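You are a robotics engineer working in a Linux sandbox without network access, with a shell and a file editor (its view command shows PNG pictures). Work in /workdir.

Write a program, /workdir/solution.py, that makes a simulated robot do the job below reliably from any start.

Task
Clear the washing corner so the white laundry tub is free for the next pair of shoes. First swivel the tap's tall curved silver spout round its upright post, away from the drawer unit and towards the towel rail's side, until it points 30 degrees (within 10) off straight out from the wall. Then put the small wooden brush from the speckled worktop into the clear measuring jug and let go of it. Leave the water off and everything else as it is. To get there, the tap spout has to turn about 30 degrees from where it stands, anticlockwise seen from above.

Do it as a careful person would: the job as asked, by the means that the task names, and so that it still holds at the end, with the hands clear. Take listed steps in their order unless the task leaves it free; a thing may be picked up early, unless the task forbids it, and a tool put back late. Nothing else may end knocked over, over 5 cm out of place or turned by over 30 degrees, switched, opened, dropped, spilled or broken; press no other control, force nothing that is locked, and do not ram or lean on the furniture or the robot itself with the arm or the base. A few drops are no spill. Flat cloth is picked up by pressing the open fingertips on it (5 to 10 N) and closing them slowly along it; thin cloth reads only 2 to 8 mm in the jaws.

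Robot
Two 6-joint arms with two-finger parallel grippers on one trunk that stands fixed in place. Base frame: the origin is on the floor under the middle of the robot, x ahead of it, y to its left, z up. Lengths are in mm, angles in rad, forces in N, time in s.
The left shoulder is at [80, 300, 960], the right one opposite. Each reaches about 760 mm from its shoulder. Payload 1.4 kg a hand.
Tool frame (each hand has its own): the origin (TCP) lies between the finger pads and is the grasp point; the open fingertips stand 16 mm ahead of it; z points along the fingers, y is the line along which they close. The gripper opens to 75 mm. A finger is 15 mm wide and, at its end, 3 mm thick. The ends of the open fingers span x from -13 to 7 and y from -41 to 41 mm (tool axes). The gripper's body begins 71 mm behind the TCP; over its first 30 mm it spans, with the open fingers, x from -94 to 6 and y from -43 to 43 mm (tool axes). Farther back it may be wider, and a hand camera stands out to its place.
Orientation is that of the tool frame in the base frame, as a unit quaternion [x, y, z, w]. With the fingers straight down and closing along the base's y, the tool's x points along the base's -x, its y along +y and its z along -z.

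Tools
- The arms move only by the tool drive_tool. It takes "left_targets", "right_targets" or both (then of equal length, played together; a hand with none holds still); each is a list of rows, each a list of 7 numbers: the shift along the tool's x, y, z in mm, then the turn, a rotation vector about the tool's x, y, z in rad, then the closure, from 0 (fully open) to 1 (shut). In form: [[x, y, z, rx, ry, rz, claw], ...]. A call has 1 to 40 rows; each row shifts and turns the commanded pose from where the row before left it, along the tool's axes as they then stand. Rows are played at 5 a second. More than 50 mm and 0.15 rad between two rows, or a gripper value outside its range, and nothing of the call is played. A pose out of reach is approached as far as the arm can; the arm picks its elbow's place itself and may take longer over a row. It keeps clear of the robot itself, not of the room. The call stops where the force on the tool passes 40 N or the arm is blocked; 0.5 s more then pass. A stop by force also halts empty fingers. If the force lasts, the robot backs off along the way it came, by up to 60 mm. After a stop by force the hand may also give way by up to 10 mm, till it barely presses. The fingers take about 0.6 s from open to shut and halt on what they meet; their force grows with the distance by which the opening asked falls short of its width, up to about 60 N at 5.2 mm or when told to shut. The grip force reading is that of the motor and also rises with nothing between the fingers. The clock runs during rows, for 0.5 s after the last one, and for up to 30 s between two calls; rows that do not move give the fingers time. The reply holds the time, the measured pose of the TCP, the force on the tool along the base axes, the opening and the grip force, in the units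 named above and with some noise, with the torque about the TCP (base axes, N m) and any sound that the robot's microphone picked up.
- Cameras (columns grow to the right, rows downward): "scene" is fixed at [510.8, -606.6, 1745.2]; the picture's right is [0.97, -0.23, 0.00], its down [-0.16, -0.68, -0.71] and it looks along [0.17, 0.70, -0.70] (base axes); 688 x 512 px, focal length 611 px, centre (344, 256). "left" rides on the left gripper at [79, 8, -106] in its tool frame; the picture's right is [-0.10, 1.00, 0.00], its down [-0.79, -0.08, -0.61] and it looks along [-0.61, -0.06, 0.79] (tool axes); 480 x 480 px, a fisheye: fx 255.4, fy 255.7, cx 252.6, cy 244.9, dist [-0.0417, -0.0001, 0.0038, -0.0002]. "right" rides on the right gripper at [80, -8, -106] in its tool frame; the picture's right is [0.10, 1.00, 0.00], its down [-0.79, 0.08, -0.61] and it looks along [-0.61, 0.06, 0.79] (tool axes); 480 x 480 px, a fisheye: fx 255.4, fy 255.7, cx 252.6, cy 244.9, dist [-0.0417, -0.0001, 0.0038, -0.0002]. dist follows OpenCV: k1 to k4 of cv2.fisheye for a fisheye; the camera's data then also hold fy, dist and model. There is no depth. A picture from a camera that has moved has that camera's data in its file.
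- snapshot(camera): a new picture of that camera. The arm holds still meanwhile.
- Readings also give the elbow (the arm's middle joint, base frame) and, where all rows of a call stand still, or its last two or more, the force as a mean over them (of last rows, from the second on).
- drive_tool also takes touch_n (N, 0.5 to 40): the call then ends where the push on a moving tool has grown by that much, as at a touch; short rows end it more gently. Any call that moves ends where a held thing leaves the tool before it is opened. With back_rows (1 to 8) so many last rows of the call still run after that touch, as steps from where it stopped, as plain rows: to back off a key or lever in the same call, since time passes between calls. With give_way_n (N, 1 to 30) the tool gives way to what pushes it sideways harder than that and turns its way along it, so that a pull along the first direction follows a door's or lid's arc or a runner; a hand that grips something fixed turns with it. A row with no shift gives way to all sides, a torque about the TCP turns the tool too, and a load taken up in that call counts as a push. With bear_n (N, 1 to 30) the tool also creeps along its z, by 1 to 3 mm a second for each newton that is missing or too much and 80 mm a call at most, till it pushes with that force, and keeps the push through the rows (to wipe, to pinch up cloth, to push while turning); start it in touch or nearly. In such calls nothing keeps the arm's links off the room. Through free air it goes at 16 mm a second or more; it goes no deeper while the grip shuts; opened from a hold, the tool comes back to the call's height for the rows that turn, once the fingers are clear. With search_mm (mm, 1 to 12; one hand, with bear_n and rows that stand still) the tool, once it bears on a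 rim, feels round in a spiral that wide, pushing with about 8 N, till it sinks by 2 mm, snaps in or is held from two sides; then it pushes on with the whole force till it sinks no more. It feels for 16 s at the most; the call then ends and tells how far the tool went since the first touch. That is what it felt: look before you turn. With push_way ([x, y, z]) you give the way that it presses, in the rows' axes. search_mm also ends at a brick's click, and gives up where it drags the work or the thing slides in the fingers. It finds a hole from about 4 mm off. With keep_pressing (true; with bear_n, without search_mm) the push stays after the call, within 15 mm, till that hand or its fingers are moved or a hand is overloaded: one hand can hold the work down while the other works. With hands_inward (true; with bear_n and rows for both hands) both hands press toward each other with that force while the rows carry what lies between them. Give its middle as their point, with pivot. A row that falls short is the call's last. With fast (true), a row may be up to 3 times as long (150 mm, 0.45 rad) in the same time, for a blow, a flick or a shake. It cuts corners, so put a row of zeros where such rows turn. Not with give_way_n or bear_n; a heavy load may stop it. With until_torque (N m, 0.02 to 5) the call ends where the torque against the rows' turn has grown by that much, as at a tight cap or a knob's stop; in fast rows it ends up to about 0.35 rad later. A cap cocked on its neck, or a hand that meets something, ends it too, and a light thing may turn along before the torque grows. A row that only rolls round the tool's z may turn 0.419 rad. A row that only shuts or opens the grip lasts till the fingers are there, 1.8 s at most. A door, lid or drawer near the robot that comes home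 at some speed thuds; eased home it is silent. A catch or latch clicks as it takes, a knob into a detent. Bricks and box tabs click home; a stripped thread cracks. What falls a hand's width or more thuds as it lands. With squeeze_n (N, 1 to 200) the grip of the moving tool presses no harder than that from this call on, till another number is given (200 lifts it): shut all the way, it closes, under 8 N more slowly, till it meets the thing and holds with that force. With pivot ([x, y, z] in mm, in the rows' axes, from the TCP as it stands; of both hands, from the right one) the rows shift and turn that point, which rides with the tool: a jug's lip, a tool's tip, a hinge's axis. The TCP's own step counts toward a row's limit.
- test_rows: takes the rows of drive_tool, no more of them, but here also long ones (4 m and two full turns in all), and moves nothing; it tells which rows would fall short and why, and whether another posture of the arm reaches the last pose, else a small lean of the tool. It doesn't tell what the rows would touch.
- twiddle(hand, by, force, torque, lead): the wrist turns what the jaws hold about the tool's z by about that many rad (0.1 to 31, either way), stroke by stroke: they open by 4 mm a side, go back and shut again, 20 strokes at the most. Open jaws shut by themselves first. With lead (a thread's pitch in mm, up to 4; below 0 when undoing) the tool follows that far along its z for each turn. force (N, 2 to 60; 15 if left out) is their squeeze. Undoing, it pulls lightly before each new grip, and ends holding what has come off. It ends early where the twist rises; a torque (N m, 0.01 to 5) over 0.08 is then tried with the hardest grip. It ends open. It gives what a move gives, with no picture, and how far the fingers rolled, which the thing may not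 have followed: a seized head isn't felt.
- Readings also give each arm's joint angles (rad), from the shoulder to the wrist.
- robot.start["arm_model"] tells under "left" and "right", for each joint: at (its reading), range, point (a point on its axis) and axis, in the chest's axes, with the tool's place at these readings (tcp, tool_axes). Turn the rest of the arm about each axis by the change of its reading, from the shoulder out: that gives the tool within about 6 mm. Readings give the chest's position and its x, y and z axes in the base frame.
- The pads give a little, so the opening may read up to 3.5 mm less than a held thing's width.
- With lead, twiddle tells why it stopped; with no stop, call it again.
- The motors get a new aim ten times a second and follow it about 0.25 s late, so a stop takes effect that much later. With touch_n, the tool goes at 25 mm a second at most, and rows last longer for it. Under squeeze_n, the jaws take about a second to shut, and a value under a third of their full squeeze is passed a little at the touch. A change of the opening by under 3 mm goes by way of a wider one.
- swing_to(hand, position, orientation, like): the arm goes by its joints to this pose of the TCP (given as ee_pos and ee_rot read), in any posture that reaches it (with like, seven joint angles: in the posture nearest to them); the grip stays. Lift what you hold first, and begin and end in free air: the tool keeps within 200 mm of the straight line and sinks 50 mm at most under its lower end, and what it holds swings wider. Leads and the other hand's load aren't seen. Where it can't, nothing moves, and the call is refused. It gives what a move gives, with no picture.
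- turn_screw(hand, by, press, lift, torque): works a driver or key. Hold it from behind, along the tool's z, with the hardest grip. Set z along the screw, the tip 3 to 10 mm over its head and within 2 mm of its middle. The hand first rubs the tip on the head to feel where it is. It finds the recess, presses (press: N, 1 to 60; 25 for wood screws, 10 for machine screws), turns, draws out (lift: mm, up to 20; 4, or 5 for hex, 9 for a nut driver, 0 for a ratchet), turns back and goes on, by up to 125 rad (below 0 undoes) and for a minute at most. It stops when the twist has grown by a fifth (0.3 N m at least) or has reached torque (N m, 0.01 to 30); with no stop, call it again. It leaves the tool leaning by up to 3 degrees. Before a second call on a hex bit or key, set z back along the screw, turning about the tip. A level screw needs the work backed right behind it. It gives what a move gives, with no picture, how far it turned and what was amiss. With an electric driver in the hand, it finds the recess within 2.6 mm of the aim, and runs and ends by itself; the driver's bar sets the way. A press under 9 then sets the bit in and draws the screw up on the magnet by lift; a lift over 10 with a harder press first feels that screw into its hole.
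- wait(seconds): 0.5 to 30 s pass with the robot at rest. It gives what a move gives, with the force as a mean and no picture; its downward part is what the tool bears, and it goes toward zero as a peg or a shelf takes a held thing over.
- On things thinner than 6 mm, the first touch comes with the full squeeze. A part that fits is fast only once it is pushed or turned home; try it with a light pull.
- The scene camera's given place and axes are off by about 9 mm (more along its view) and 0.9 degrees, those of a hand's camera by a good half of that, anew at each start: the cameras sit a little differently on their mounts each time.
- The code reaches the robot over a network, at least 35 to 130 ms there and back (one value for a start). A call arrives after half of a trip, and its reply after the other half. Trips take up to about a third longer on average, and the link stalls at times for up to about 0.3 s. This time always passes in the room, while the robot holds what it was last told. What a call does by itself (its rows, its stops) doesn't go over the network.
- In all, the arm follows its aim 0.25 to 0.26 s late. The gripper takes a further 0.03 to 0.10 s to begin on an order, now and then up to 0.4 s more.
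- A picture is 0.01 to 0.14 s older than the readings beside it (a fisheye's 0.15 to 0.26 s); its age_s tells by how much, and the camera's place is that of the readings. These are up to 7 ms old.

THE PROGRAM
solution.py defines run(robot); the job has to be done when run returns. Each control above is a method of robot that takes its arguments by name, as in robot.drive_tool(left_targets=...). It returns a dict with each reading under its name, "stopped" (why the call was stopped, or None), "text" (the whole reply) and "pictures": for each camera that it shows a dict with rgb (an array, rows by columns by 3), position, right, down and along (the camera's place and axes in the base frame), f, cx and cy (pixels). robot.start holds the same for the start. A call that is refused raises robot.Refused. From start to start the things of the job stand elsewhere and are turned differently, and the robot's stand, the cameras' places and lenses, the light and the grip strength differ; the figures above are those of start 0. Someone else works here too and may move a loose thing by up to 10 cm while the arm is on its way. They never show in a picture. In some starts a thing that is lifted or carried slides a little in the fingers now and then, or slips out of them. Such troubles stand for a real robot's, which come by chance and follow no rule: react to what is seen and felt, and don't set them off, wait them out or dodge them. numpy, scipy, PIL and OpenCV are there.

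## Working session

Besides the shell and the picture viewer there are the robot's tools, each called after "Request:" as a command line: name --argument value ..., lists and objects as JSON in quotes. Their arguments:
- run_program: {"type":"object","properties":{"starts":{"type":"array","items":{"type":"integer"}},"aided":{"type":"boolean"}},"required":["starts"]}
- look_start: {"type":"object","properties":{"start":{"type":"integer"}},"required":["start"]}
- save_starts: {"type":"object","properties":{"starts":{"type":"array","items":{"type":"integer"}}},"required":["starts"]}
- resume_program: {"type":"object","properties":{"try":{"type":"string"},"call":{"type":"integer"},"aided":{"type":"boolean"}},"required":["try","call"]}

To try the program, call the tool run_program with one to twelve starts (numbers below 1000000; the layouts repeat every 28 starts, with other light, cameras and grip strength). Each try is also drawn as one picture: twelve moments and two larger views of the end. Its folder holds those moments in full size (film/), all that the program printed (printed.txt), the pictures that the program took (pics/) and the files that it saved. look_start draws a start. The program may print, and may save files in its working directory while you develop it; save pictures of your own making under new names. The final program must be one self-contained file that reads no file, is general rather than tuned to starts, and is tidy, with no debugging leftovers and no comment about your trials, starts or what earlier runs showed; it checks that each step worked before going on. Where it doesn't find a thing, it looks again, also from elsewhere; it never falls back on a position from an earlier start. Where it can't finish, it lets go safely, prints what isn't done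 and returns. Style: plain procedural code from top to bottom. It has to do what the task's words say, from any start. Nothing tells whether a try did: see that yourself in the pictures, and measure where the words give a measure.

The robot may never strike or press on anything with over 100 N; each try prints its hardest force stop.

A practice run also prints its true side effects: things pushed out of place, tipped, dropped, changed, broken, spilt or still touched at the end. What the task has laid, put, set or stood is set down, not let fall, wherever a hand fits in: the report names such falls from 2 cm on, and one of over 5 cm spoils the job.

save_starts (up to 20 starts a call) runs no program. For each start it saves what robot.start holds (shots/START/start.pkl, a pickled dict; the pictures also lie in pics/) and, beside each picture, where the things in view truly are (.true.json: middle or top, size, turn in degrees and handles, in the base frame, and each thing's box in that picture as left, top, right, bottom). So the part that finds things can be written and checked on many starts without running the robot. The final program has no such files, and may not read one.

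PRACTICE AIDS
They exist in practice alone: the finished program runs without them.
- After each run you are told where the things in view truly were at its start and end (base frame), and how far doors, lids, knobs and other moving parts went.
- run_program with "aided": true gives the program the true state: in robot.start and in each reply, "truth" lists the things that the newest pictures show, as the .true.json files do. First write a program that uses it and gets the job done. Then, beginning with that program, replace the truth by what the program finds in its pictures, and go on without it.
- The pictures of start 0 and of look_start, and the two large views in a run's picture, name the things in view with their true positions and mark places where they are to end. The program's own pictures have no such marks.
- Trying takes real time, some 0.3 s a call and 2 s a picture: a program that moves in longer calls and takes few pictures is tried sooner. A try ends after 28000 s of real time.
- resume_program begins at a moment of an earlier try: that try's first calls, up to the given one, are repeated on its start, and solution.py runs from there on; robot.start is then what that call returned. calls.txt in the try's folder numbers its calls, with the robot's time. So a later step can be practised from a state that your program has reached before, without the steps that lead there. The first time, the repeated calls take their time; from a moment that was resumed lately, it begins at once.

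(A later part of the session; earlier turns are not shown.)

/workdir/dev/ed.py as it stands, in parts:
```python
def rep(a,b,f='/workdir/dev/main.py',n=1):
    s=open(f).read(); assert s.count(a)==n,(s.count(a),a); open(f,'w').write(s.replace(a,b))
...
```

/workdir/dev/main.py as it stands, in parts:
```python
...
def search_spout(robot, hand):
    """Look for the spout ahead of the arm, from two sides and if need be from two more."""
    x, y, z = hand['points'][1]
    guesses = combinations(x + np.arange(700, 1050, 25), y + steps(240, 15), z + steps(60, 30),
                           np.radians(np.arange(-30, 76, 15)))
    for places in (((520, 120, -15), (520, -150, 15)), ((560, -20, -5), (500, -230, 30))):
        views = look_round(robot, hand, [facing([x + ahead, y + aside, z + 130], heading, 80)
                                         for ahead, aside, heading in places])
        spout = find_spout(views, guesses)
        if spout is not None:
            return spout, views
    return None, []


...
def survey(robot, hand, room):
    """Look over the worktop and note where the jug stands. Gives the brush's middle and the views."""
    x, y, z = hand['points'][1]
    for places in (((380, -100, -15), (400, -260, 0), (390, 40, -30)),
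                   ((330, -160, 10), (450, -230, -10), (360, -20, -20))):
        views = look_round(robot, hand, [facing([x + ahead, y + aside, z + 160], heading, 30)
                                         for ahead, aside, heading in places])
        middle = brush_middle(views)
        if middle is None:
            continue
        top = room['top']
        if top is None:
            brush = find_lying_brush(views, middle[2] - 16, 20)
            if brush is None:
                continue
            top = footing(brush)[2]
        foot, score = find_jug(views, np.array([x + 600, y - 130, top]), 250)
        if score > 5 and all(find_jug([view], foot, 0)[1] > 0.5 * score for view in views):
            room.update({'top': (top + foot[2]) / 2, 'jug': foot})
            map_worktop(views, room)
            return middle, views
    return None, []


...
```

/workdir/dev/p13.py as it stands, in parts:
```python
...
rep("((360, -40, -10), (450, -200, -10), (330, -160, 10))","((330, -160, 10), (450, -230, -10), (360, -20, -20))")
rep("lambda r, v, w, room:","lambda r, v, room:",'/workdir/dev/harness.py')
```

Request:
run_program --starts '[300,301,302,303,304,305,306,307,308,309,310,311]' --aided false

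```text
start 300: the program ran to its end; ended at 164 s after 92 calls; force stops 0; side effects: none; picture: runs/025_start300/film.png
truly, at the start (base frame, mm): tap spout middle [917.0, -250.0, 1130.0], turned to 0.0 degrees (shut 0.0, open 60.0); suede brush middle [559.0, 209.0, 885.0], turned -38.0 degrees; measuring jug middle [689.0, 212.0, 942.0], turned 85.0 degrees; kettle switch middle [623.0, 419.0, 908.0], turned to 0.0 degrees (shut 0.0, open 14.0); top drawer middle [692.0, 360.0, 744.0], slid to 0.0 (shut 0.0, open 445.0); kettle base middle [679.0, 516.0, 881.0], turned -60.0 degrees; kettle middle [695.0, 488.0, 984.0], turned -60.0 degrees; kettle lid middle [681.0, 513.0, 1085.0], turned to -0.0 degrees (shut 0.0, open 82.0); second drawer middle [692.0, 360.0, 609.0], slid to 0.0 (shut 0.0, open 445.0)
truly, at the end (base frame, mm): tap spout middle [927.0, -289.0, 1130.0], turned to 29.9 degrees (shut 0.0, open 60.0); suede brush middle [674.0, 204.0, 918.0], turned -25.0 degrees; measuring jug middle [689.0, 212.0, 942.0], turned 85.0 degrees; kettle switch middle [623.0, 419.0, 908.0], turned to 0.0 degrees (shut 0.0, open 14.0); kettle lid middle [681.0, 513.0, 1085.0], turned to -0.0 degrees (shut 0.0, open 82.0); kettle middle [695.0, 488.0, 984.0], turned -60.0 degrees; kettle base middle [679.0, 516.0, 881.0], turned -60.0 degrees; top drawer middle [692.0, 360.0, 744.0], slid to 0.0 (shut 0.0, open 445.0)
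truly, parts that move: tap spout turns from 0 (shut) to 60 (open) degrees: 0 at the start, 0 to 29.9 on the way, 29.9 at the end; kettle switch turns from 0 (shut) to 14 (open) degrees: 0 at the start, 0 to 0 on the way, 0 at the end; top drawer slides from 0 (shut) to 445 (open) mm: 0 at the start, 0 to 0 on the way, 0 at the end; kettle lid turns from 0 (shut) to 82 (open) degrees: -0 at the start, -0 to -0 on the way, -0 at the end; second drawer slides from 0 (shut) to 445 (open) mm: 0 at the start, 0 to 0 on the way, 0 at the end; hot tap turns from 0 (shut) to 85 (open) degrees: 0 at the start, 0 to 0 on the way, 0 at the end; cold tap turns from 0 (shut) to 85 (open) degrees: -0 at the start, -0 to -0 on the way, -0 at the end
The spout stands at 0 degrees.
The spout stands at 28 degrees.
Done: the spout is turned and the brush is in the jug.

start 301: the program ran to its end; ended at 148 s after 83 calls; force stops 0; side effects: none; picture: runs/025_start301/film.png
truly, at the start (base frame, mm): tap spout middle [917.0, -250.0, 1130.0], turned to 0.0 degrees (shut 0.0, open 60.0); suede brush middle [503.0, 182.0, 885.0], turned -90.0 degrees; measuring jug middle [680.0, 238.0, 942.0], turned -178.0 degrees; kettle switch middle [623.0, 419.0, 908.0], turned to 0.0 degrees (shut 0.0, open 14.0); top drawer middle [692.0, 360.0, 744.0], slid to 0.0 (shut 0.0, open 445.0); kettle base middle [679.0, 516.0, 881.0], turned -60.0 degrees; kettle middle [695.0, 488.0, 984.0], turned -60.0 degrees; kettle lid middle [681.0, 513.0, 1085.0], turned to -0.0 degrees (shut 0.0, open 82.0); second drawer middle [692.0, 360.0, 609.0], slid to 0.0 (shut 0.0, open 445.0)
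truly, at the end (base frame, mm): tap spout middle [923.0, -281.0, 1130.0], turned to 23.4 degrees (shut 0.0, open 60.0); suede brush middle [668.0, 232.0, 923.0], turned 20.0 degrees; measuring jug middle [680.0, 238.0, 942.0], turned -178.0 degrees; kettle switch middle [623.0, 419.0, 908.0], turned to 0.0 degrees (shut 0.0, open 14.0); kettle lid middle [681.0, 513.0, 1085.0], turned to -0.0 degrees (shut 0.0, open 82.0); kettle middle [695.0, 488.0, 984.0], turned -60.0 degrees; kettle base middle [679.0, 516.0, 881.0], turned -60.0 degrees; top drawer middle [692.0, 360.0, 744.0], slid to 0.0 (shut 0.0, open 445.0)
truly, parts that move: tap spout turns from 0 (shut) to 60 (open) degrees: 0 at the start, 0 to 23.4 on the way, 23.4 at the end; kettle switch turns from 0 (shut) to 14 (open) degrees: 0 at the start, 0 to 0 on the way, 0 at the end; top drawer slides from 0 (shut) to 445 (open) mm: 0 at the start, 0 to 0 on the way, 0 at the end; kettle lid turns from 0 (shut) to 82 (open) degrees: -0 at the start, -0 to -0 on the way, -0 at the end; second drawer slides from 0 (shut) to 445 (open) mm: 0 at the start, 0 to 0 on the way, 0 at the end; hot tap turns from 0 (shut) to 85 (open) degrees: 0 at the start, 0 to 0 on the way, 0 at the end; cold tap turns from 0 (shut) to 85 (open) degrees: -0 at the start, -0 to -0 on the way, -0 at the end
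The spout stands at 0 degrees.
The spout stands at 20 degrees.
The spout stands at 23 degrees.
Done: the spout is turned and the brush is in the jug.

start 302: the program ran to its end; ended at 169 s after 94 calls; force stops 0; side effects: none; picture: runs/025_start302/film.png
truly, at the start (base frame, mm): tap spout middle [917.0, -300.0, 1130.0], turned to 0.0 degrees (shut 0.0, open 60.0); suede brush middle [520.0, 70.0, 885.0], turned -180.0 degrees; measuring jug middle [697.0, 100.0, 942.0], turned -123.0 degrees; kettle switch middle [623.0, 369.0, 908.0], turned to 0.0 degrees (shut 0.0, open 14.0); kettle base middle [679.0, 466.0, 881.0], turned -60.0 degrees; top drawer middle [692.0, 310.0, 744.0], slid to 0.0 (shut 0.0, open 445.0); kettle middle [695.0, 438.0, 984.0], turned -60.0 degrees; kettle lid middle [681.0, 463.0, 1085.0], turned to -0.0 degrees (shut 0.0, open 82.0); second drawer middle [692.0, 310.0, 609.0], slid to 0.0 (shut 0.0, open 445.0)
truly, at the end (base frame, mm): tap spout middle [927.0, -338.0, 1130.0], turned to 29.1 degrees (shut 0.0, open 60.0); suede brush middle [678.0, 110.0, 923.0], turned 172.0 degrees; measuring jug middle [696.0, 99.0, 942.0], turned -123.0 degrees; kettle switch middle [623.0, 369.0, 908.0], turned to 0.0 degrees (shut 0.0, open 14.0); kettle lid middle [681.0, 463.0, 1085.0], turned to -0.0 degrees (shut 0.0, open 82.0); kettle middle [695.0, 438.0, 984.0], turned -60.0 degrees; kettle base middle [679.0, 466.0, 881.0], turned -60.0 degrees; top drawer middle [692.0, 310.0, 744.0], slid to 0.0 (shut 0.0, open 445.0)
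truly, parts that move: tap spout turns from 0 (shut) to 60 (open) degrees: 0 at the start, 0 to 29.1 on the way, 29.1 at the end; kettle switch turns from 0 (shut) to 14 (open) degrees: 0 at the start, 0 to 0 on the way, 0 at the end; top drawer slides from 0 (shut) to 445 (open) mm: 0 at the start, 0 to 0 on the way, 0 at the end; kettle lid turns from 0 (shut) to 82 (open) degrees: -0 at the start, -0 to -0 on the way, -0 at the end; second drawer slides from 0 (shut) to 445 (open) mm: 0 at the start, 0 to 0 on the way, 0 at the end; hot tap turns from 0 (shut) to 85 (open) degrees: 0 at the start, 0 to 0 on the way, 0 at the end; cold tap turns from 0 (shut) to 85 (open) degrees: -0 at the start, -0 to -0 on the way, -0 at the end
The spout stands at 0 degrees.
The spout stands at 29 degrees.
Done: the spout is turned and the brush is in the jug.

start 303: the program ran to its end; ended at 119 s after 68 calls; force stops 0; side effects: none; picture: runs/025_start303/film.png
truly, at the start (base frame, mm): tap spout middle [917.0, -300.0, 1130.0], turned to 0.0 degrees (shut 0.0, open 60.0); suede brush middle [527.0, 151.0, 885.0], turned -80.0 degrees; measuring jug middle [671.0, 144.0, 942.0], turned 72.0 degrees; kettle switch middle [623.0, 369.0, 908.0], turned to 0.0 degrees (shut 0.0, open 14.0); kettle base middle [679.0, 466.0, 881.0], turned -60.0 degrees; top drawer middle [692.0, 310.0, 744.0], slid to 0.0 (shut 0.0, open 445.0); kettle middle [695.0, 438.0, 984.0], turned -60.0 degrees; kettle lid middle [681.0, 463.0, 1085.0], turned to -0.0 degrees (shut 0.0, open 82.0); second drawer middle [692.0, 310.0, 609.0], slid to 0.0 (shut 0.0, open 445.0)
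truly, at the end (base frame, mm): tap spout middle [927.0, -338.0, 1130.0], turned to 29.2 degrees (shut 0.0, open 60.0); suede brush middle [657.0, 144.0, 921.0], turned -103.0 degrees; measuring jug middle [671.0, 144.0, 942.0], turned 72.0 degrees; kettle switch middle [623.0, 369.0, 908.0], turned to 0.0 degrees (shut 0.0, open 14.0); kettle lid middle [681.0, 463.0, 1085.0], turned to -0.0 degrees (shut 0.0, open 82.0); kettle middle [695.0, 438.0, 984.0], turned -60.0 degrees; kettle base middle [679.0, 466.0, 881.0], turned -60.0 degrees; top drawer middle [692.0, 310.0, 744.0], slid to 0.0 (shut 0.0, open 445.0)
truly, parts that move: tap spout turns from 0 (shut) to 60 (open) degrees: 0 at the start, 0 to 29.2 on the way, 29.2 at the end; kettle switch turns from 0 (shut) to 14 (open) degrees: 0 at the start, 0 to 0 on the way, 0 at the end; top drawer slides from 0 (shut) to 445 (open) mm: 0 at the start, 0 to 0 on the way, 0 at the end; kettle lid turns from 0 (shut) to 82 (open) degrees: -0 at the start, -0 to -0 on the way, -0 at the end; second drawer slides from 0 (shut) to 445 (open) mm: 0 at the start, 0 to 0 on the way, 0 at the end; hot tap turns from 0 (shut) to 85 (open) degrees: 0 at the start, 0 to 0 on the way, 0 at the end; cold tap turns from 0 (shut) to 85 (open) degrees: -0 at the start, -0 to -0 on the way, -0 at the end
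The spout stands at 0 degrees.
The spout stands at 30 degrees.
Done: the spout is turned and the brush is in the jug.

start 304: the program ran to its end; ended at 166 s after 91 calls; force stops 0; side effects: none; picture: runs/025_start304/film.png
truly, at the start (base frame, mm): tap spout middle [917.0, -300.0, 1130.0], turned to 0.0 degrees (shut 0.0, open 60.0); suede brush middle [520.0, 70.0, 885.0], turned -180.0 degrees; measuring jug middle [631.0, 202.0, 942.0], turned 22.0 degrees; kettle switch middle [623.0, 369.0, 908.0], turned to 0.0 degrees (shut 0.0, open 14.0); kettle base middle [679.0, 466.0, 881.0], turned -60.0 degrees; top drawer middle [692.0, 310.0, 744.0], slid to 0.0 (shut 0.0, open 445.0); kettle middle [695.0, 438.0, 984.0], turned -60.0 degrees; second drawer middle [692.0, 310.0, 609.0], slid to 0.0 (shut 0.0, open 445.0)
truly, at the end (base frame, mm): tap spout middle [926.0, -337.0, 1130.0], turned to 28.3 degrees (shut 0.0, open 60.0); suede brush middle [626.0, 192.0, 924.0], turned -12.0 degrees; measuring jug middle [629.0, 203.0, 942.0], turned 21.0 degrees; kettle switch middle [623.0, 369.0, 908.0], turned to 0.0 degrees (shut 0.0, open 14.0); kettle lid middle [681.0, 463.0, 1085.0], turned to -0.0 degrees (shut 0.0, open 82.0); kettle middle [695.0, 438.0, 984.0], turned -60.0 degrees; kettle base middle [679.0, 466.0, 881.0], turned -60.0 degrees; top drawer middle [692.0, 310.0, 744.0], slid to 0.0 (shut 0.0, open 445.0)
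truly, parts that move: tap spout turns from 0 (shut) to 60 (open) degrees: 0 at the start, 0 to 28.3 on the way, 28.3 at the end; kettle switch turns from 0 (shut) to 14 (open) degrees: 0 at the start, 0 to 0 on the way, 0 at the end; top drawer slides from 0 (shut) to 445 (open) mm: 0 at the start, 0 to 0 on the way, 0 at the end; second drawer slides from 0 (shut) to 445 (open) mm: 0 at the start, 0 to 0 on the way, 0 at the end; kettle lid turns from 0 (shut) to 82 (open) degrees: -0 at the start, -0 to -0 on the way, -0 at the end; hot tap turns from 0 (shut) to 85 (open) degrees: 0 at the start, 0 to 0 on the way, 0 at the end; cold tap turns from 0 (shut) to 85 (open) degrees: -0 at the start, -0 to -0 on the way, -0 at the end
The spout stands at 0 degrees.
The spout stands at 29 degrees.
Done: the spout is turned and the brush is in the jug.

start 305: the program ran to its end; ended at 162 s after 94 calls; force stops 0; side effects: none; picture: runs/025_start305/film.png
truly, at the start (base frame, mm): tap spout middle [917.0, -300.0, 1130.0], turned to 0.0 degrees (shut 0.0, open 60.0); suede brush middle [536.0, 111.0, 885.0], turned -70.0 degrees; measuring jug middle [675.0, 92.0, 942.0], turned 92.0 degrees; kettle switch middle [623.0, 369.0, 908.0], turned to 0.0 degrees (shut 0.0, open 14.0); top drawer middle [692.0, 310.0, 744.0], slid to 0.0 (shut 0.0, open 445.0); kettle base middle [679.0, 466.0, 881.0], turned -60.0 degrees; kettle middle [695.0, 438.0, 984.0], turned -60.0 degrees; kettle lid middle [681.0, 463.0, 1085.0], turned to -0.0 degrees (shut 0.0, open 82.0); second drawer middle [692.0, 310.0, 609.0], slid to 0.0 (shut 0.0, open 445.0)
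truly, at the end (base frame, mm): tap spout middle [927.0, -338.0, 1130.0], turned to 29.0 degrees (shut 0.0, open 60.0); suede brush middle [661.0, 88.0, 918.0], turned -32.0 degrees; measuring jug middle [673.0, 93.0, 942.0], turned 92.0 degrees; kettle switch middle [623.0, 369.0, 908.0], turned to 0.0 degrees (shut 0.0, open 14.0); kettle lid middle [681.0, 463.0, 1085.0], turned to -0.0 degrees (shut 0.0, open 82.0); kettle middle [695.0, 438.0, 984.0], turned -60.0 degrees; kettle base middle [679.0, 466.0, 881.0], turned -60.0 degrees; top drawer middle [692.0, 310.0, 744.0], slid to 0.0 (shut 0.0, open 445.0)
truly, parts that move: tap spout turns from 0 (shut) to 60 (open) degrees: 0 at the start, 0 to 29 on the way, 29 at the end; kettle switch turns from 0 (shut) to 14 (open) degrees: 0 at the start, 0 to 0 on the way, 0 at the end; top drawer slides from 0 (shut) to 445 (open) mm: 0 at the start, 0 to 0 on the way, 0 at the end; kettle lid turns from 0 (shut) to 82 (open) degrees: -0 at the start, -0 to -0 on the way, -0 at the end; second drawer slides from 0 (shut) to 445 (open) mm: 0 at the start, 0 to 0 on the way, 0 at the end; hot tap turns from 0 (shut) to 85 (open) degrees: 0 at the start, 0 to 0 on the way, 0 at the end; cold tap turns from 0 (shut) to 85 (open) degrees: -0 at the start, -0 to -0 on the way, -0 at the end
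The spout stands at 0 degrees.
The spout stands at 29 degrees.
Done: the spout is turned and the brush is in the jug.

start 306: the program ran to its end; ended at 165 s after 93 calls; force stops 0; side effects: none; picture: runs/025_start306/film.png
truly, at the start (base frame, mm): tap spout middle [917.0, -250.0, 1130.0], turned to 0.0 degrees (shut 0.0, open 60.0); suede brush middle [520.0, 120.0, 885.0], turned -180.0 degrees; measuring jug middle [699.0, 243.0, 942.0], turned -16.0 degrees; kettle switch middle [623.0, 419.0, 908.0], turned to 0.0 degrees (shut 0.0, open 14.0); top drawer middle [692.0, 360.0, 744.0], slid to 0.0 (shut 0.0, open 445.0); kettle base middle [679.0, 516.0, 881.0], turned -60.0 degrees; kettle middle [695.0, 488.0, 984.0], turned -60.0 degrees; kettle lid middle [681.0, 513.0, 1085.0], turned to -0.0 degrees (shut 0.0, open 82.0); second drawer middle [692.0, 360.0, 609.0], slid to 0.0 (shut 0.0, open 445.0)
truly, at the end (base frame, mm): tap spout middle [928.0, -289.0, 1130.0], turned to 30.0 degrees (shut 0.0, open 60.0); suede brush middle [662.0, 249.0, 921.0], turned 167.0 degrees; measuring jug middle [698.0, 243.0, 942.0], turned -16.0 degrees; kettle switch middle [623.0, 419.0, 908.0], turned to 0.0 degrees (shut 0.0, open 14.0); kettle lid middle [681.0, 513.0, 1085.0], turned to -0.0 degrees (shut 0.0, open 82.0); kettle middle [695.0, 488.0, 984.0], turned -60.0 degrees; kettle base middle [679.0, 516.0, 881.0], turned -60.0 degrees; top drawer middle [692.0, 360.0, 744.0], slid to 0.0 (shut 0.0, open 445.0)
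truly, parts that move: tap spout turns from 0 (shut) to 60 (open) degrees: 0 at the start, 0 to 30 on the way, 30 at the end; kettle switch turns from 0 (shut) to 14 (open) degrees: 0 at the start, 0 to 0 on the way, 0 at the end; top drawer slides from 0 (shut) to 445 (open) mm: 0 at the start, 0 to 0 on the way, 0 at the end; kettle lid turns from 0 (shut) to 82 (open) degrees: -0 at the start, -0 to -0 on the way, -0 at the end; second drawer slides from 0 (shut) to 445 (open) mm: 0 at the start, 0 to 0 on the way, 0 at the end; hot tap turns from 0 (shut) to 85 (open) degrees: 0 at the start, 0 to 0 on the way, 0 at the end; cold tap turns from 0 (shut) to 85 (open) degrees: -0 at the start, -0 to -0 on the way, -0 at the end
The spout stands at 1 degrees.
The spout stands at 31 degrees.
Done: the spout is turned and the brush is in the jug.

start 307: the program ran to its end; ended at 204 s after 106 calls; force stops 0; side effects: none; picture: runs/025_start307/film.png
truly, at the start (base frame, mm): tap spout middle [917.0, -300.0, 1130.0], turned to 0.0 degrees (shut 0.0, open 60.0); suede brush middle [508.0, 40.0, 885.0], turned 168.0 degrees; measuring jug middle [607.0, 198.0, 942.0], turned -4.0 degrees; kettle switch middle [623.0, 369.0, 908.0], turned to 0.0 degrees (shut 0.0, open 14.0); top drawer middle [692.0, 310.0, 744.0], slid to 0.0 (shut 0.0, open 445.0); kettle base middle [679.0, 466.0, 881.0], turned -60.0 degrees; kettle middle [695.0, 438.0, 984.0], turned -60.0 degrees; kettle lid middle [681.0, 463.0, 1085.0], turned to -0.0 degrees (shut 0.0, open 82.0); second drawer middle [692.0, 310.0, 609.0], slid to 0.0 (shut 0.0, open 445.0)
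truly, at the end (base frame, mm): tap spout middle [927.0, -338.0, 1130.0], turned to 29.0 degrees (shut 0.0, open 60.0); suede brush middle [574.0, 198.0, 918.0], turned 157.0 degrees; measuring jug middle [605.0, 198.0, 942.0], turned -4.0 degrees; kettle switch middle [623.0, 369.0, 908.0], turned to 0.0 degrees (shut 0.0, open 14.0); kettle lid middle [681.0, 463.0, 1085.0], turned to -0.0 degrees (shut 0.0, open 82.0); kettle middle [695.0, 438.0, 984.0], turned -60.0 degrees; kettle base middle [679.0, 466.0, 881.0], turned -60.0 degrees; top drawer middle [692.0, 310.0, 744.0], slid to 0.0 (shut 0.0, open 445.0)
truly, parts that move: tap spout turns from 0 (shut) to 60 (open) degrees: 0 at the start, 0 to 29 on the way, 29 at the end; kettle switch turns from 0 (shut) to 14 (open) degrees: 0 at the start, 0 to 0 on the way, 0 at the end; top drawer slides from 0 (shut) to 445 (open) mm: 0 at the start, 0 to 0 on the way, 0 at the end; kettle lid turns from 0 (shut) to 82 (open) degrees: -0 at the start, -0 to -0 on the way, -0 at the end; second drawer slides from 0 (shut) to 445 (open) mm: 0 at the start, 0 to 0 on the way, 0 at the end; hot tap turns from 0 (shut) to 85 (open) degrees: 0 at the start, 0 to 0 on the way, 0 at the end; cold tap turns from 0 (shut) to 85 (open) degrees: -0 at the start, -0 to -0 on the way, -0 at the end
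The spout stands at 1 degrees.
The spout stands at 29 degrees.
The jug may have been moved.
Done: the spout is turned and the brush is in the jug.

start 308: the program ran to its end; ended at 174 s after 94 calls; force stops 0; side effects: none; picture: runs/025_start308/film.png
truly, at the start (base frame, mm): tap spout middle [917.0, -300.0, 1130.0], turned to 0.0 degrees (shut 0.0, open 60.0); suede brush middle [520.0, 70.0, 885.0], turned -180.0 degrees; measuring jug middle [677.0, 159.0, 942.0], turned -77.0 degrees; kettle switch middle [623.0, 369.0, 908.0], turned to 0.0 degrees (shut 0.0, open 14.0); top drawer middle [692.0, 310.0, 744.0], slid to 0.0 (shut 0.0, open 445.0); kettle base middle [679.0, 466.0, 881.0], turned -60.0 degrees; kettle middle [695.0, 438.0, 984.0], turned -60.0 degrees; kettle lid middle [681.0, 463.0, 1085.0], turned to -0.0 degrees (shut 0.0, open 82.0); second drawer middle [692.0, 310.0, 609.0], slid to 0.0 (shut 0.0, open 445.0)
truly, at the end (base frame, mm): tap spout middle [928.0, -340.0, 1130.0], turned to 30.7 degrees (shut 0.0, open 60.0); suede brush middle [653.0, 173.0, 921.0], turned 177.0 degrees; measuring jug middle [677.0, 159.0, 942.0], turned -77.0 degrees; kettle switch middle [623.0, 369.0, 908.0], turned to 0.0 degrees (shut 0.0, open 14.0); kettle lid middle [681.0, 463.0, 1085.0], turned to -0.0 degrees (shut 0.0, open 82.0); kettle middle [695.0, 438.0, 984.0], turned -60.0 degrees; kettle base middle [679.0, 466.0, 881.0], turned -60.0 degrees; top drawer middle [692.0, 310.0, 744.0], slid to 0.0 (shut 0.0, open 445.0)
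truly, parts that move: tap spout turns from 0 (shut) to 60 (open) degrees: 0 at the start, 0 to 30.7 on the way, 30.7 at the end; kettle switch turns from 0 (shut) to 14 (open) degrees: 0 at the start, 0 to 0 on the way, 0 at the end; top drawer slides from 0 (shut) to 445 (open) mm: 0 at the start, 0 to 0 on the way, 0 at the end; kettle lid turns from 0 (shut) to 82 (open) degrees: -0 at the start, -0 to -0 on the way, -0 at the end; second drawer slides from 0 (shut) to 445 (open) mm: 0 at the start, 0 to 0 on the way, 0 at the end; hot tap turns from 0 (shut) to 85 (open) degrees: 0 at the start, 0 to 0 on the way, 0 at the end; cold tap turns from 0 (shut) to 85 (open) degrees: -0 at the start, -0 to -0 on the way, -0 at the end
The spout stands at 0 degrees.
The spout stands at 32 degrees.
Done: the spout is turned and the brush is in the jug.

start 309: the program ran to its end; ended at 119 s after 68 calls; force stops 0; side effects: none; picture: runs/025_start309/film.png
truly, at the start (base frame, mm): tap spout middle [917.0, -300.0, 1130.0], turned to 0.0 degrees (shut 0.0, open 60.0); suede brush middle [506.0, 140.0, 885.0], turned 90.0 degrees; measuring jug middle [705.0, 151.0, 942.0], turned -132.0 degrees; kettle switch middle [623.0, 369.0, 908.0], turned to 0.0 degrees (shut 0.0, open 14.0); top drawer middle [692.0, 310.0, 744.0], slid to 0.0 (shut 0.0, open 445.0); kettle base middle [679.0, 466.0, 881.0], turned -60.0 degrees; kettle middle [695.0, 438.0, 984.0], turned -60.0 degrees; kettle lid middle [681.0, 463.0, 1085.0], turned to -0.0 degrees (shut 0.0, open 82.0); second drawer middle [692.0, 310.0, 609.0], slid to 0.0 (shut 0.0, open 445.0)
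truly, at the end (base frame, mm): tap spout middle [927.0, -337.0, 1130.0], turned to 28.6 degrees (shut 0.0, open 60.0); suede brush middle [711.0, 179.0, 922.0], turned 91.0 degrees; measuring jug middle [704.0, 151.0, 942.0], turned -132.0 degrees; kettle switch middle [623.0, 369.0, 908.0], turned to 0.0 degrees (shut 0.0, open 14.0); kettle lid middle [681.0, 463.0, 1085.0], turned to -0.0 degrees (shut 0.0, open 82.0); kettle middle [695.0, 438.0, 984.0], turned -60.0 degrees; kettle base middle [679.0, 466.0, 881.0], turned -60.0 degrees; top drawer middle [692.0, 310.0, 744.0], slid to 0.0 (shut 0.0, open 445.0)
truly, parts that move: tap spout turns from 0 (shut) to 60 (open) degrees: 0 at the start, 0 to 28.6 on the way, 28.6 at the end; kettle switch turns from 0 (shut) to 14 (open) degrees: 0 at the start, 0 to 0 on the way, 0 at the end; top drawer slides from 0 (shut) to 445 (open) mm: 0 at the start, 0 to 0 on the way, 0 at the end; kettle lid turns from 0 (shut) to 82 (open) degrees: -0 at the start, -0 to -0 on the way, -0 at the end; second drawer slides from 0 (shut) to 445 (open) mm: 0 at the start, 0 to 0 on the way, 0 at the end; hot tap turns from 0 (shut) to 85 (open) degrees: 0 at the start, 0 to 0 on the way, 0 at the end; cold tap turns from 0 (shut) to 85 (open) degrees: -0 at the start, -0 to -0 on the way, -0 at the end
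The spout stands at 0 degrees.
The spout stands at 29 degrees.
Done: the spout is turned and the brush is in the jug.

start 310: the program ran to its end; ended at 170 s after 93 calls; force stops 0; side effects: none; picture: runs/025_start310/film.png
truly, at the start (base frame, mm): tap spout middle [917.0, -300.0, 1130.0], turned to 0.0 degrees (shut 0.0, open 60.0); suede brush middle [520.0, 70.0, 885.0], turned -180.0 degrees; measuring jug middle [602.0, 188.0, 942.0], turned 22.0 degrees; kettle switch middle [623.0, 369.0, 908.0], turned to 0.0 degrees (shut 0.0, open 14.0); kettle base middle [679.0, 466.0, 881.0], turned -60.0 degrees; top drawer middle [692.0, 310.0, 744.0], slid to 0.0 (shut 0.0, open 445.0); kettle middle [695.0, 438.0, 984.0], turned -60.0 degrees; kettle lid middle [681.0, 463.0, 1085.0], turned to -0.0 degrees (shut 0.0, open 82.0); second drawer middle [692.0, 310.0, 609.0], slid to 0.0 (shut 0.0, open 445.0)
truly, at the end (base frame, mm): tap spout middle [928.0, -339.0, 1130.0], turned to 30.1 degrees (shut 0.0, open 60.0); suede brush middle [601.0, 175.0, 925.0], turned -9.0 degrees; measuring jug middle [602.0, 187.0, 942.0], turned 22.0 degrees; kettle switch middle [623.0, 369.0, 908.0], turned to 0.0 degrees (shut 0.0, open 14.0); kettle lid middle [681.0, 463.0, 1085.0], turned to -0.0 degrees (shut 0.0, open 82.0); kettle middle [695.0, 438.0, 984.0], turned -60.0 degrees; kettle base middle [679.0, 466.0, 881.0], turned -60.0 degrees; top drawer middle [692.0, 310.0, 744.0], slid to 0.0 (shut 0.0, open 445.0)
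truly, parts that move: tap spout turns from 0 (shut) to 60 (open) degrees: 0 at the start, 0 to 30.1 on the way, 30.1 at the end; kettle switch turns from 0 (shut) to 14 (open) degrees: 0 at the start, 0 to 0 on the way, 0 at the end; top drawer slides from 0 (shut) to 445 (open) mm: 0 at the start, 0 to 0 on the way, 0 at the end; kettle lid turns from 0 (shut) to 82 (open) degrees: -0 at the start, -0 to -0 on the way, -0 at the end; second drawer slides from 0 (shut) to 445 (open) mm: 0 at the start, 0 to 0 on the way, 0 at the end; hot tap turns from 0 (shut) to 85 (open) degrees: 0 at the start, 0 to 0 on the way, 0 at the end; cold tap turns from 0 (shut) to 85 (open) degrees: -0 at the start, -0 to -0 on the way, -0 at the end
The spout stands at 0 degrees.
The spout stands at 30 degrees.
Done: the spout is turned and the brush is in the jug.

start 311: the program ran to its end; ended at 157 s after 91 calls; force stops 0; side effects: none; picture: runs/025_start311/film.png
truly, at the start (base frame, mm): tap spout middle [917.0, -350.0, 1130.0], turned to 0.0 degrees (shut 0.0, open 60.0); suede brush middle [520.0, 20.0, 885.0], turned -180.0 degrees; measuring jug middle [627.0, 151.0, 942.0], turned 161.0 degrees; kettle switch middle [623.0, 319.0, 908.0], turned to 0.0 degrees (shut 0.0, open 14.0); kettle base middle [679.0, 416.0, 881.0], turned -60.0 degrees; kettle middle [695.0, 388.0, 984.0], turned -60.0 degrees; top drawer middle [692.0, 260.0, 744.0], slid to 0.0 (shut 0.0, open 445.0); kettle lid middle [681.0, 413.0, 1085.0], turned to -0.0 degrees (shut 0.0, open 82.0); second drawer middle [692.0, 260.0, 609.0], slid to 0.0 (shut 0.0, open 445.0)
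truly, at the end (base frame, mm): tap spout middle [926.0, -385.0, 1130.0], turned to 27.1 degrees (shut 0.0, open 60.0); suede brush middle [652.0, 137.0, 924.0], turned -20.0 degrees; measuring jug middle [629.0, 150.0, 942.0], turned 161.0 degrees; kettle switch middle [623.0, 319.0, 908.0], turned to 0.0 degrees (shut 0.0, open 14.0); kettle lid middle [681.0, 413.0, 1085.0], turned to -0.0 degrees (shut 0.0, open 82.0); kettle middle [695.0, 388.0, 984.0], turned -60.0 degrees; kettle base middle [679.0, 416.0, 881.0], turned -60.0 degrees; top drawer middle [692.0, 260.0, 744.0], slid to 0.0 (shut 0.0, open 445.0)
truly, parts that move: tap spout turns from 0 (shut) to 60 (open) degrees: 0 at the start, 0 to 27.1 on the way, 27.1 at the end; kettle switch turns from 0 (shut) to 14 (open) degrees: 0 at the start, 0 to 0 on the way, 0 at the end; top drawer slides from 0 (shut) to 445 (open) mm: 0 at the start, 0 to 0 on the way, 0 at the end; kettle lid turns from 0 (shut) to 82 (open) degrees: -0 at the start, -0 to -0 on the way, -0 at the end; second drawer slides from 0 (shut) to 445 (open) mm: 0 at the start, 0 to 0 on the way, 0 at the end; hot tap turns from 0 (shut) to 85 (open) degrees: 0 at the start, 0 to 0 on the way, 0 at the end; cold tap turns from 0 (shut) to 85 (open) degrees: -0 at the start, -0 to -0 on the way, -0 at the end
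The spout stands at 1 degrees.
The spout stands at 27 degrees.
Done: the spout is turned and the brush is in the jug.
```

View /workdir/runs/025_start301/film.png

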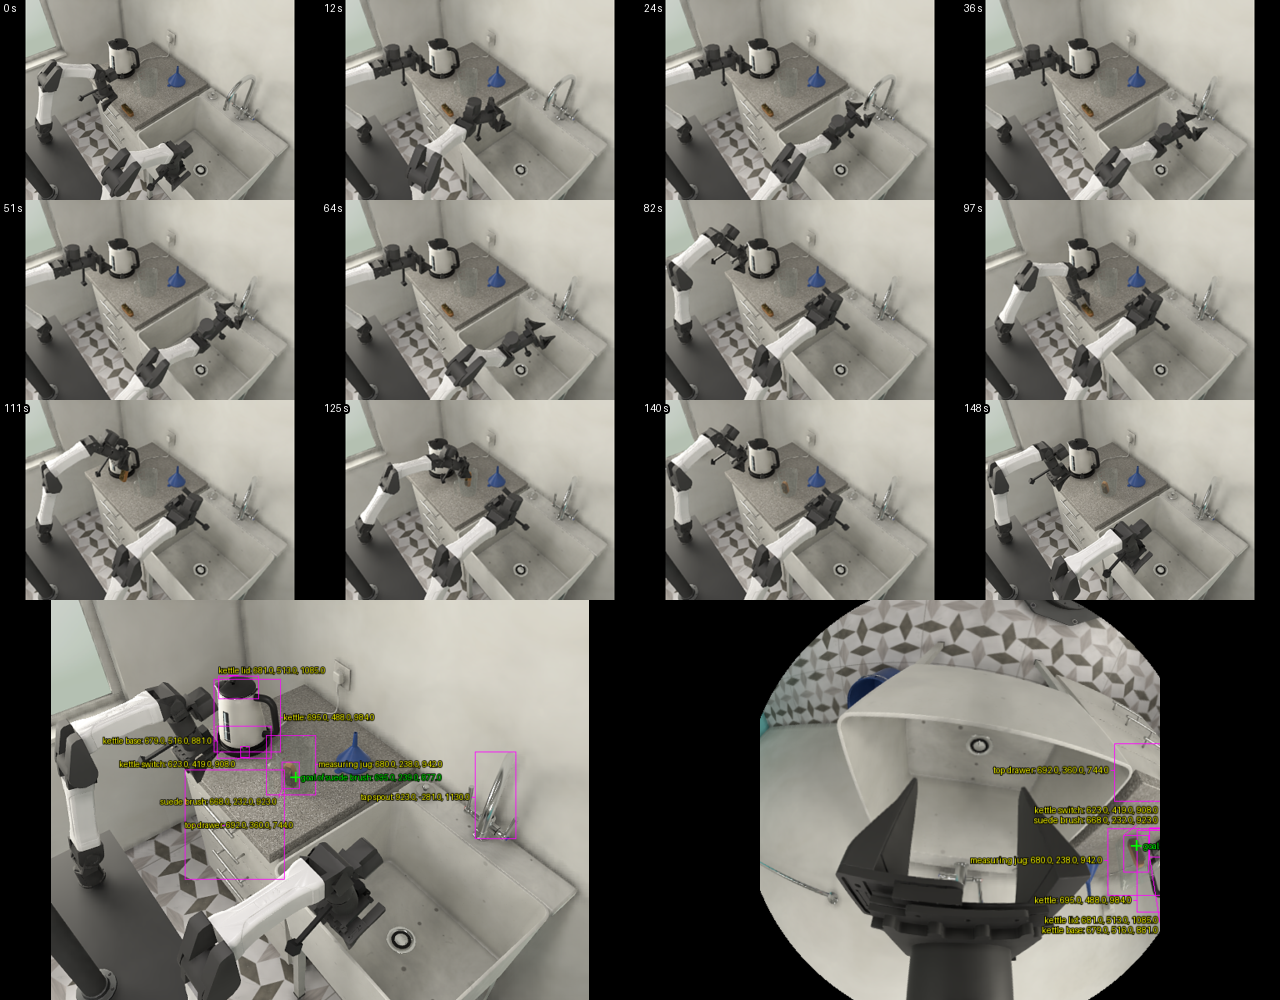

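View /workdir/runs/025_start307/film.png

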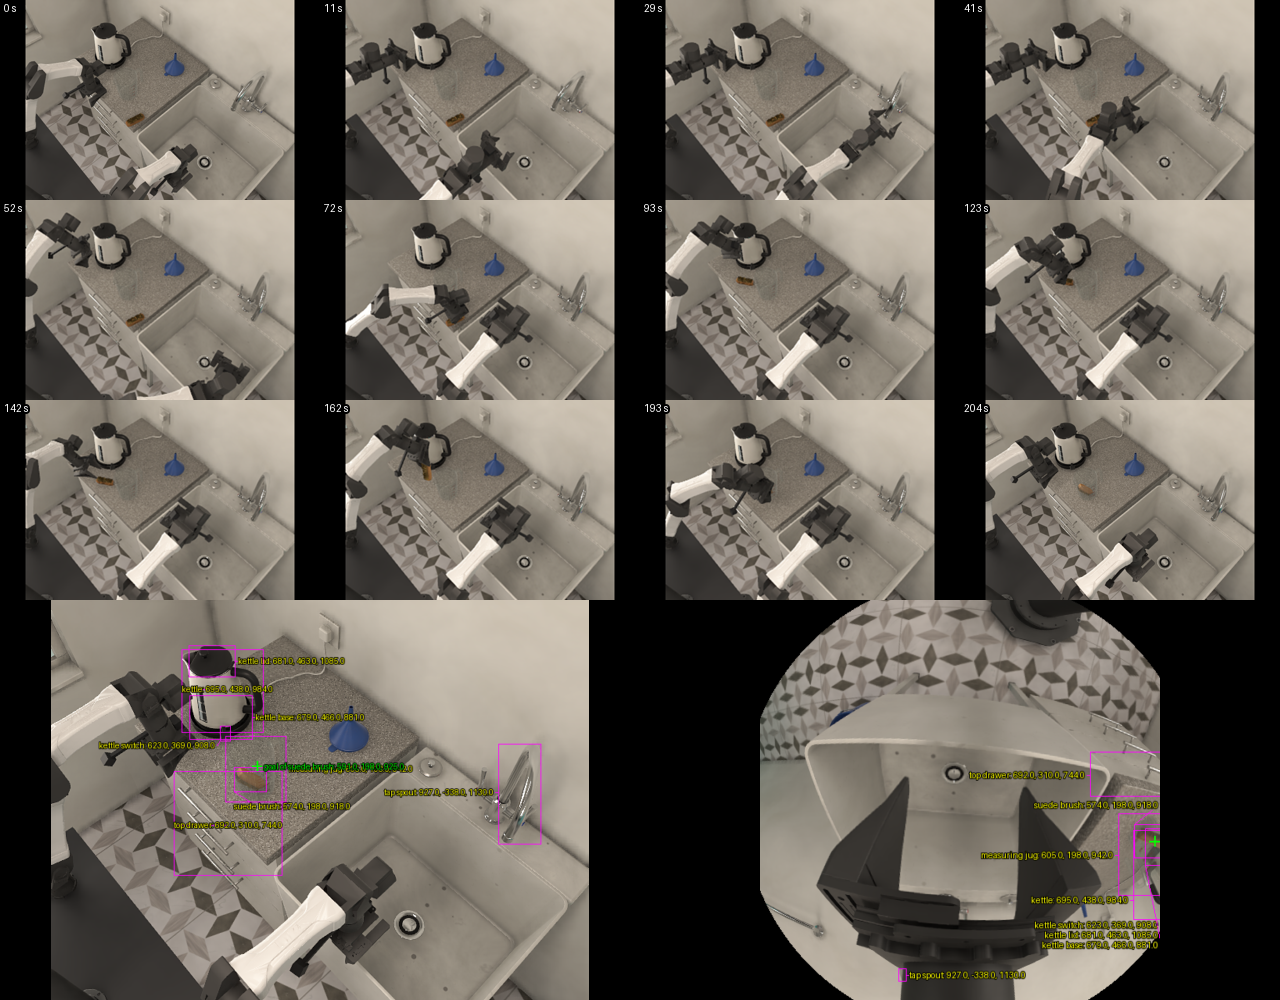

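```bash
cd /workdir; ls runs/025_start307 runs/025_start307/film; cat runs/025_start307/calls.txt | head -120 | cut -c1-150
```

```text
runs/025_start307:
calls.txt
film
film.png
pics
printed.txt
solution.py

runs/025_start307/film:
00_0s.png
01_11s.png
02_29s.png
03_41s.png
04_52s.png
05_72s.png
06_93s.png
07_123s.png
08_142s.png
09_162s.png
10_193s.png
11_204s.png
1 2.1 s drive_tool
2 5.4 s drive_tool
3 5.5 s snapshot
4 7.8 s drive_tool
5 10.9 s drive_tool
6 11.0 s snapshot
7 13.2 s drive_tool
8 13.3 s snapshot
9 16.1 s drive_tool
10 16.2 s snapshot
11 19.1 s drive_tool
12 19.2 s snapshot
13 22.7 s drive_tool
14 24.4 s drive_tool
15 26.8 s drive_tool
16 29.3 s drive_tool
17 30.9 s drive_tool
18 32.3 s drive_tool
19 33.3 s drive_tool
20 35.7 s drive_tool
21 38.4 s drive_tool
22 40.8 s drive_tool
23 41.0 s snapshot
24 43.7 s drive_tool
25 43.8 s snapshot
26 46.9 s drive_tool
27 47.1 s snapshot
28 49.2 s drive_tool
29 49.4 s snapshot
30 52.3 s drive_tool
31 52.4 s snapshot
32 56.7 s drive_tool
33 56.8 s snapshot
34 59.1 s drive_tool
35 64.9 s drive_tool
36 65.0 s snapshot
37 65.3 s snapshot
38 67.1 s drive_tool
39 67.2 s snapshot
40 68.7 s drive_tool
41 69.7 s drive_tool
42 72.3 s drive_tool
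43 74.0 s drive_tool
44 74.1 s snapshot
45 84.1 s drive_tool
46 85.2 s drive_tool
47 86.4 s drive_tool
48 87.4 s drive_tool
49 89.1 s drive_tool
50 92.7 s drive_tool
51 95.0 s drive_tool
52 95.1 s snapshot
53 97.3 s drive_tool
54 97.4 s snapshot
55 100.4 s drive_tool
56 100.5 s snapshot
57 102.3 s drive_tool
58 102.4 s snapshot
59 105.1 s drive_tool
60 114.0 s drive_tool
61 114.2 s snapshot
62 114.5 s snapshot
63 118.1 s drive_tool
64 123.2 s drive_tool
65 123.3 s snapshot
66 125.7 s drive_tool
67 125.8 s snapshot
68 128.8 s drive_tool
69 128.9 s snapshot
70 130.8 s drive_tool
71 130.9 s snapshot
72 132.7 s drive_tool
73 141.7 s drive_tool
74 141.8 s snapshot
75 142.2 s snapshot
76 144.3 s drive_tool
77 144.5 s snapshot
78 145.9 s drive_tool
79 146.9 s drive_tool
80 148.0 s drive_tool
81 150.6 s drive_tool
82 152.2 s drive_tool
83 152.4 s snapshot
84 161.8 s drive_tool
85 164.6 s drive_tool
86 164.8 s snapshot
87 165.0 s snapshot
88 170.2 s drive_tool
89 170.3 s snapshot
90 170.6 s snapshot
91 171.9 s drive_tool
92 175.2 s drive_tool
93 177.8 s drive_tool
94 179.2 s drive_tool
95 181.7 s drive_tool
96 183.3 s wait
97 187.0 s drive_tool
98 188.4 s drive_tool
99 190.3 s drive_tool
100 190.4 s snapshot
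101 192.7 s drive_tool
102 192.8 s snapshot
103 195.8 s drive_tool
104 195.9 s snapshot
105 201.3 s drive_tool
106 203.5 s drive_tool
```

```bash
cd /workdir; cp solution.py dev/final_v1.py; python - <<'EOF'
s=open('dev/main.py').read()
a="(((520, 120, -15), (520, -150, 15)), ((560, -20, -5), (500, -230, 30))):"
assert s.count(a)==1; s=s.replace(a,a[:-1]+"[::-1]:")
b="((330, -160, 10), (450, -230, -10), (360, -20, -20))):"
assert s.count(b)==1; s=s.replace(b,b[:-1]+"[::-1]:")
open('solution.py','w').write(s+open('dev/harness.py').read())
EOF
grep -n "::-1\]:" solution.py; cat dev/t59.py
```

```text
483:    for places in (((520, 120, -15), (520, -150, 15)), ((560, -20, -5), (500, -230, 30)))[::-1]:
771:                   ((330, -160, 10), (450, -230, -10), (360, -20, -20)))[::-1]:
import sys,re,glob,numpy as np
for d in sorted(sum([glob.glob('/workdir/runs/'+p+'*/out.txt') for p in sys.argv[1:]],[])):
    errs=[];falls=[];notes=[];jug=None;last=''
    for l in open(d):
        l=l.replace('np.float64','').replace('array','')
        if re.match(r'\s+#',l): last=l.split()[0]+(' o'+l.split(' o ')[1].split()[0] if ' o ' in l else '')
        if l.startswith('check_grip'):
            m=re.search(r'world err \[(.*?)\]',l)
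            if m: errs.append(np.abs(np.array(m[1].split(),float)).max())
        if l.startswith('plan_lowering') and 'fall' in l: falls.append(l.split()[-1])
        if l.startswith('>>') and 'spout' not in l: notes.append(l[3:30].strip())
        if 'TRUTH measuring' in l:
            p=np.array(re.search(r'\[(.*?)\]',l)[1].split(','),float)
            if jug is not None and np.linalg.norm(p-jug)>2.5: notes.append('jug%+d@%s'%(np.linalg.norm(p-jug),last))
            jug=p
        if l.startswith('find_handle'):
            a,b=l.split()[2:4]; e=(float(a)-float(b)+180)%360-180
            if abs(e)>15: notes.append('handle%+d'%e)
    print(d[14:-8],'griperr %.0f'%max(errs+[0]),'fall',*falls,*notes)
```

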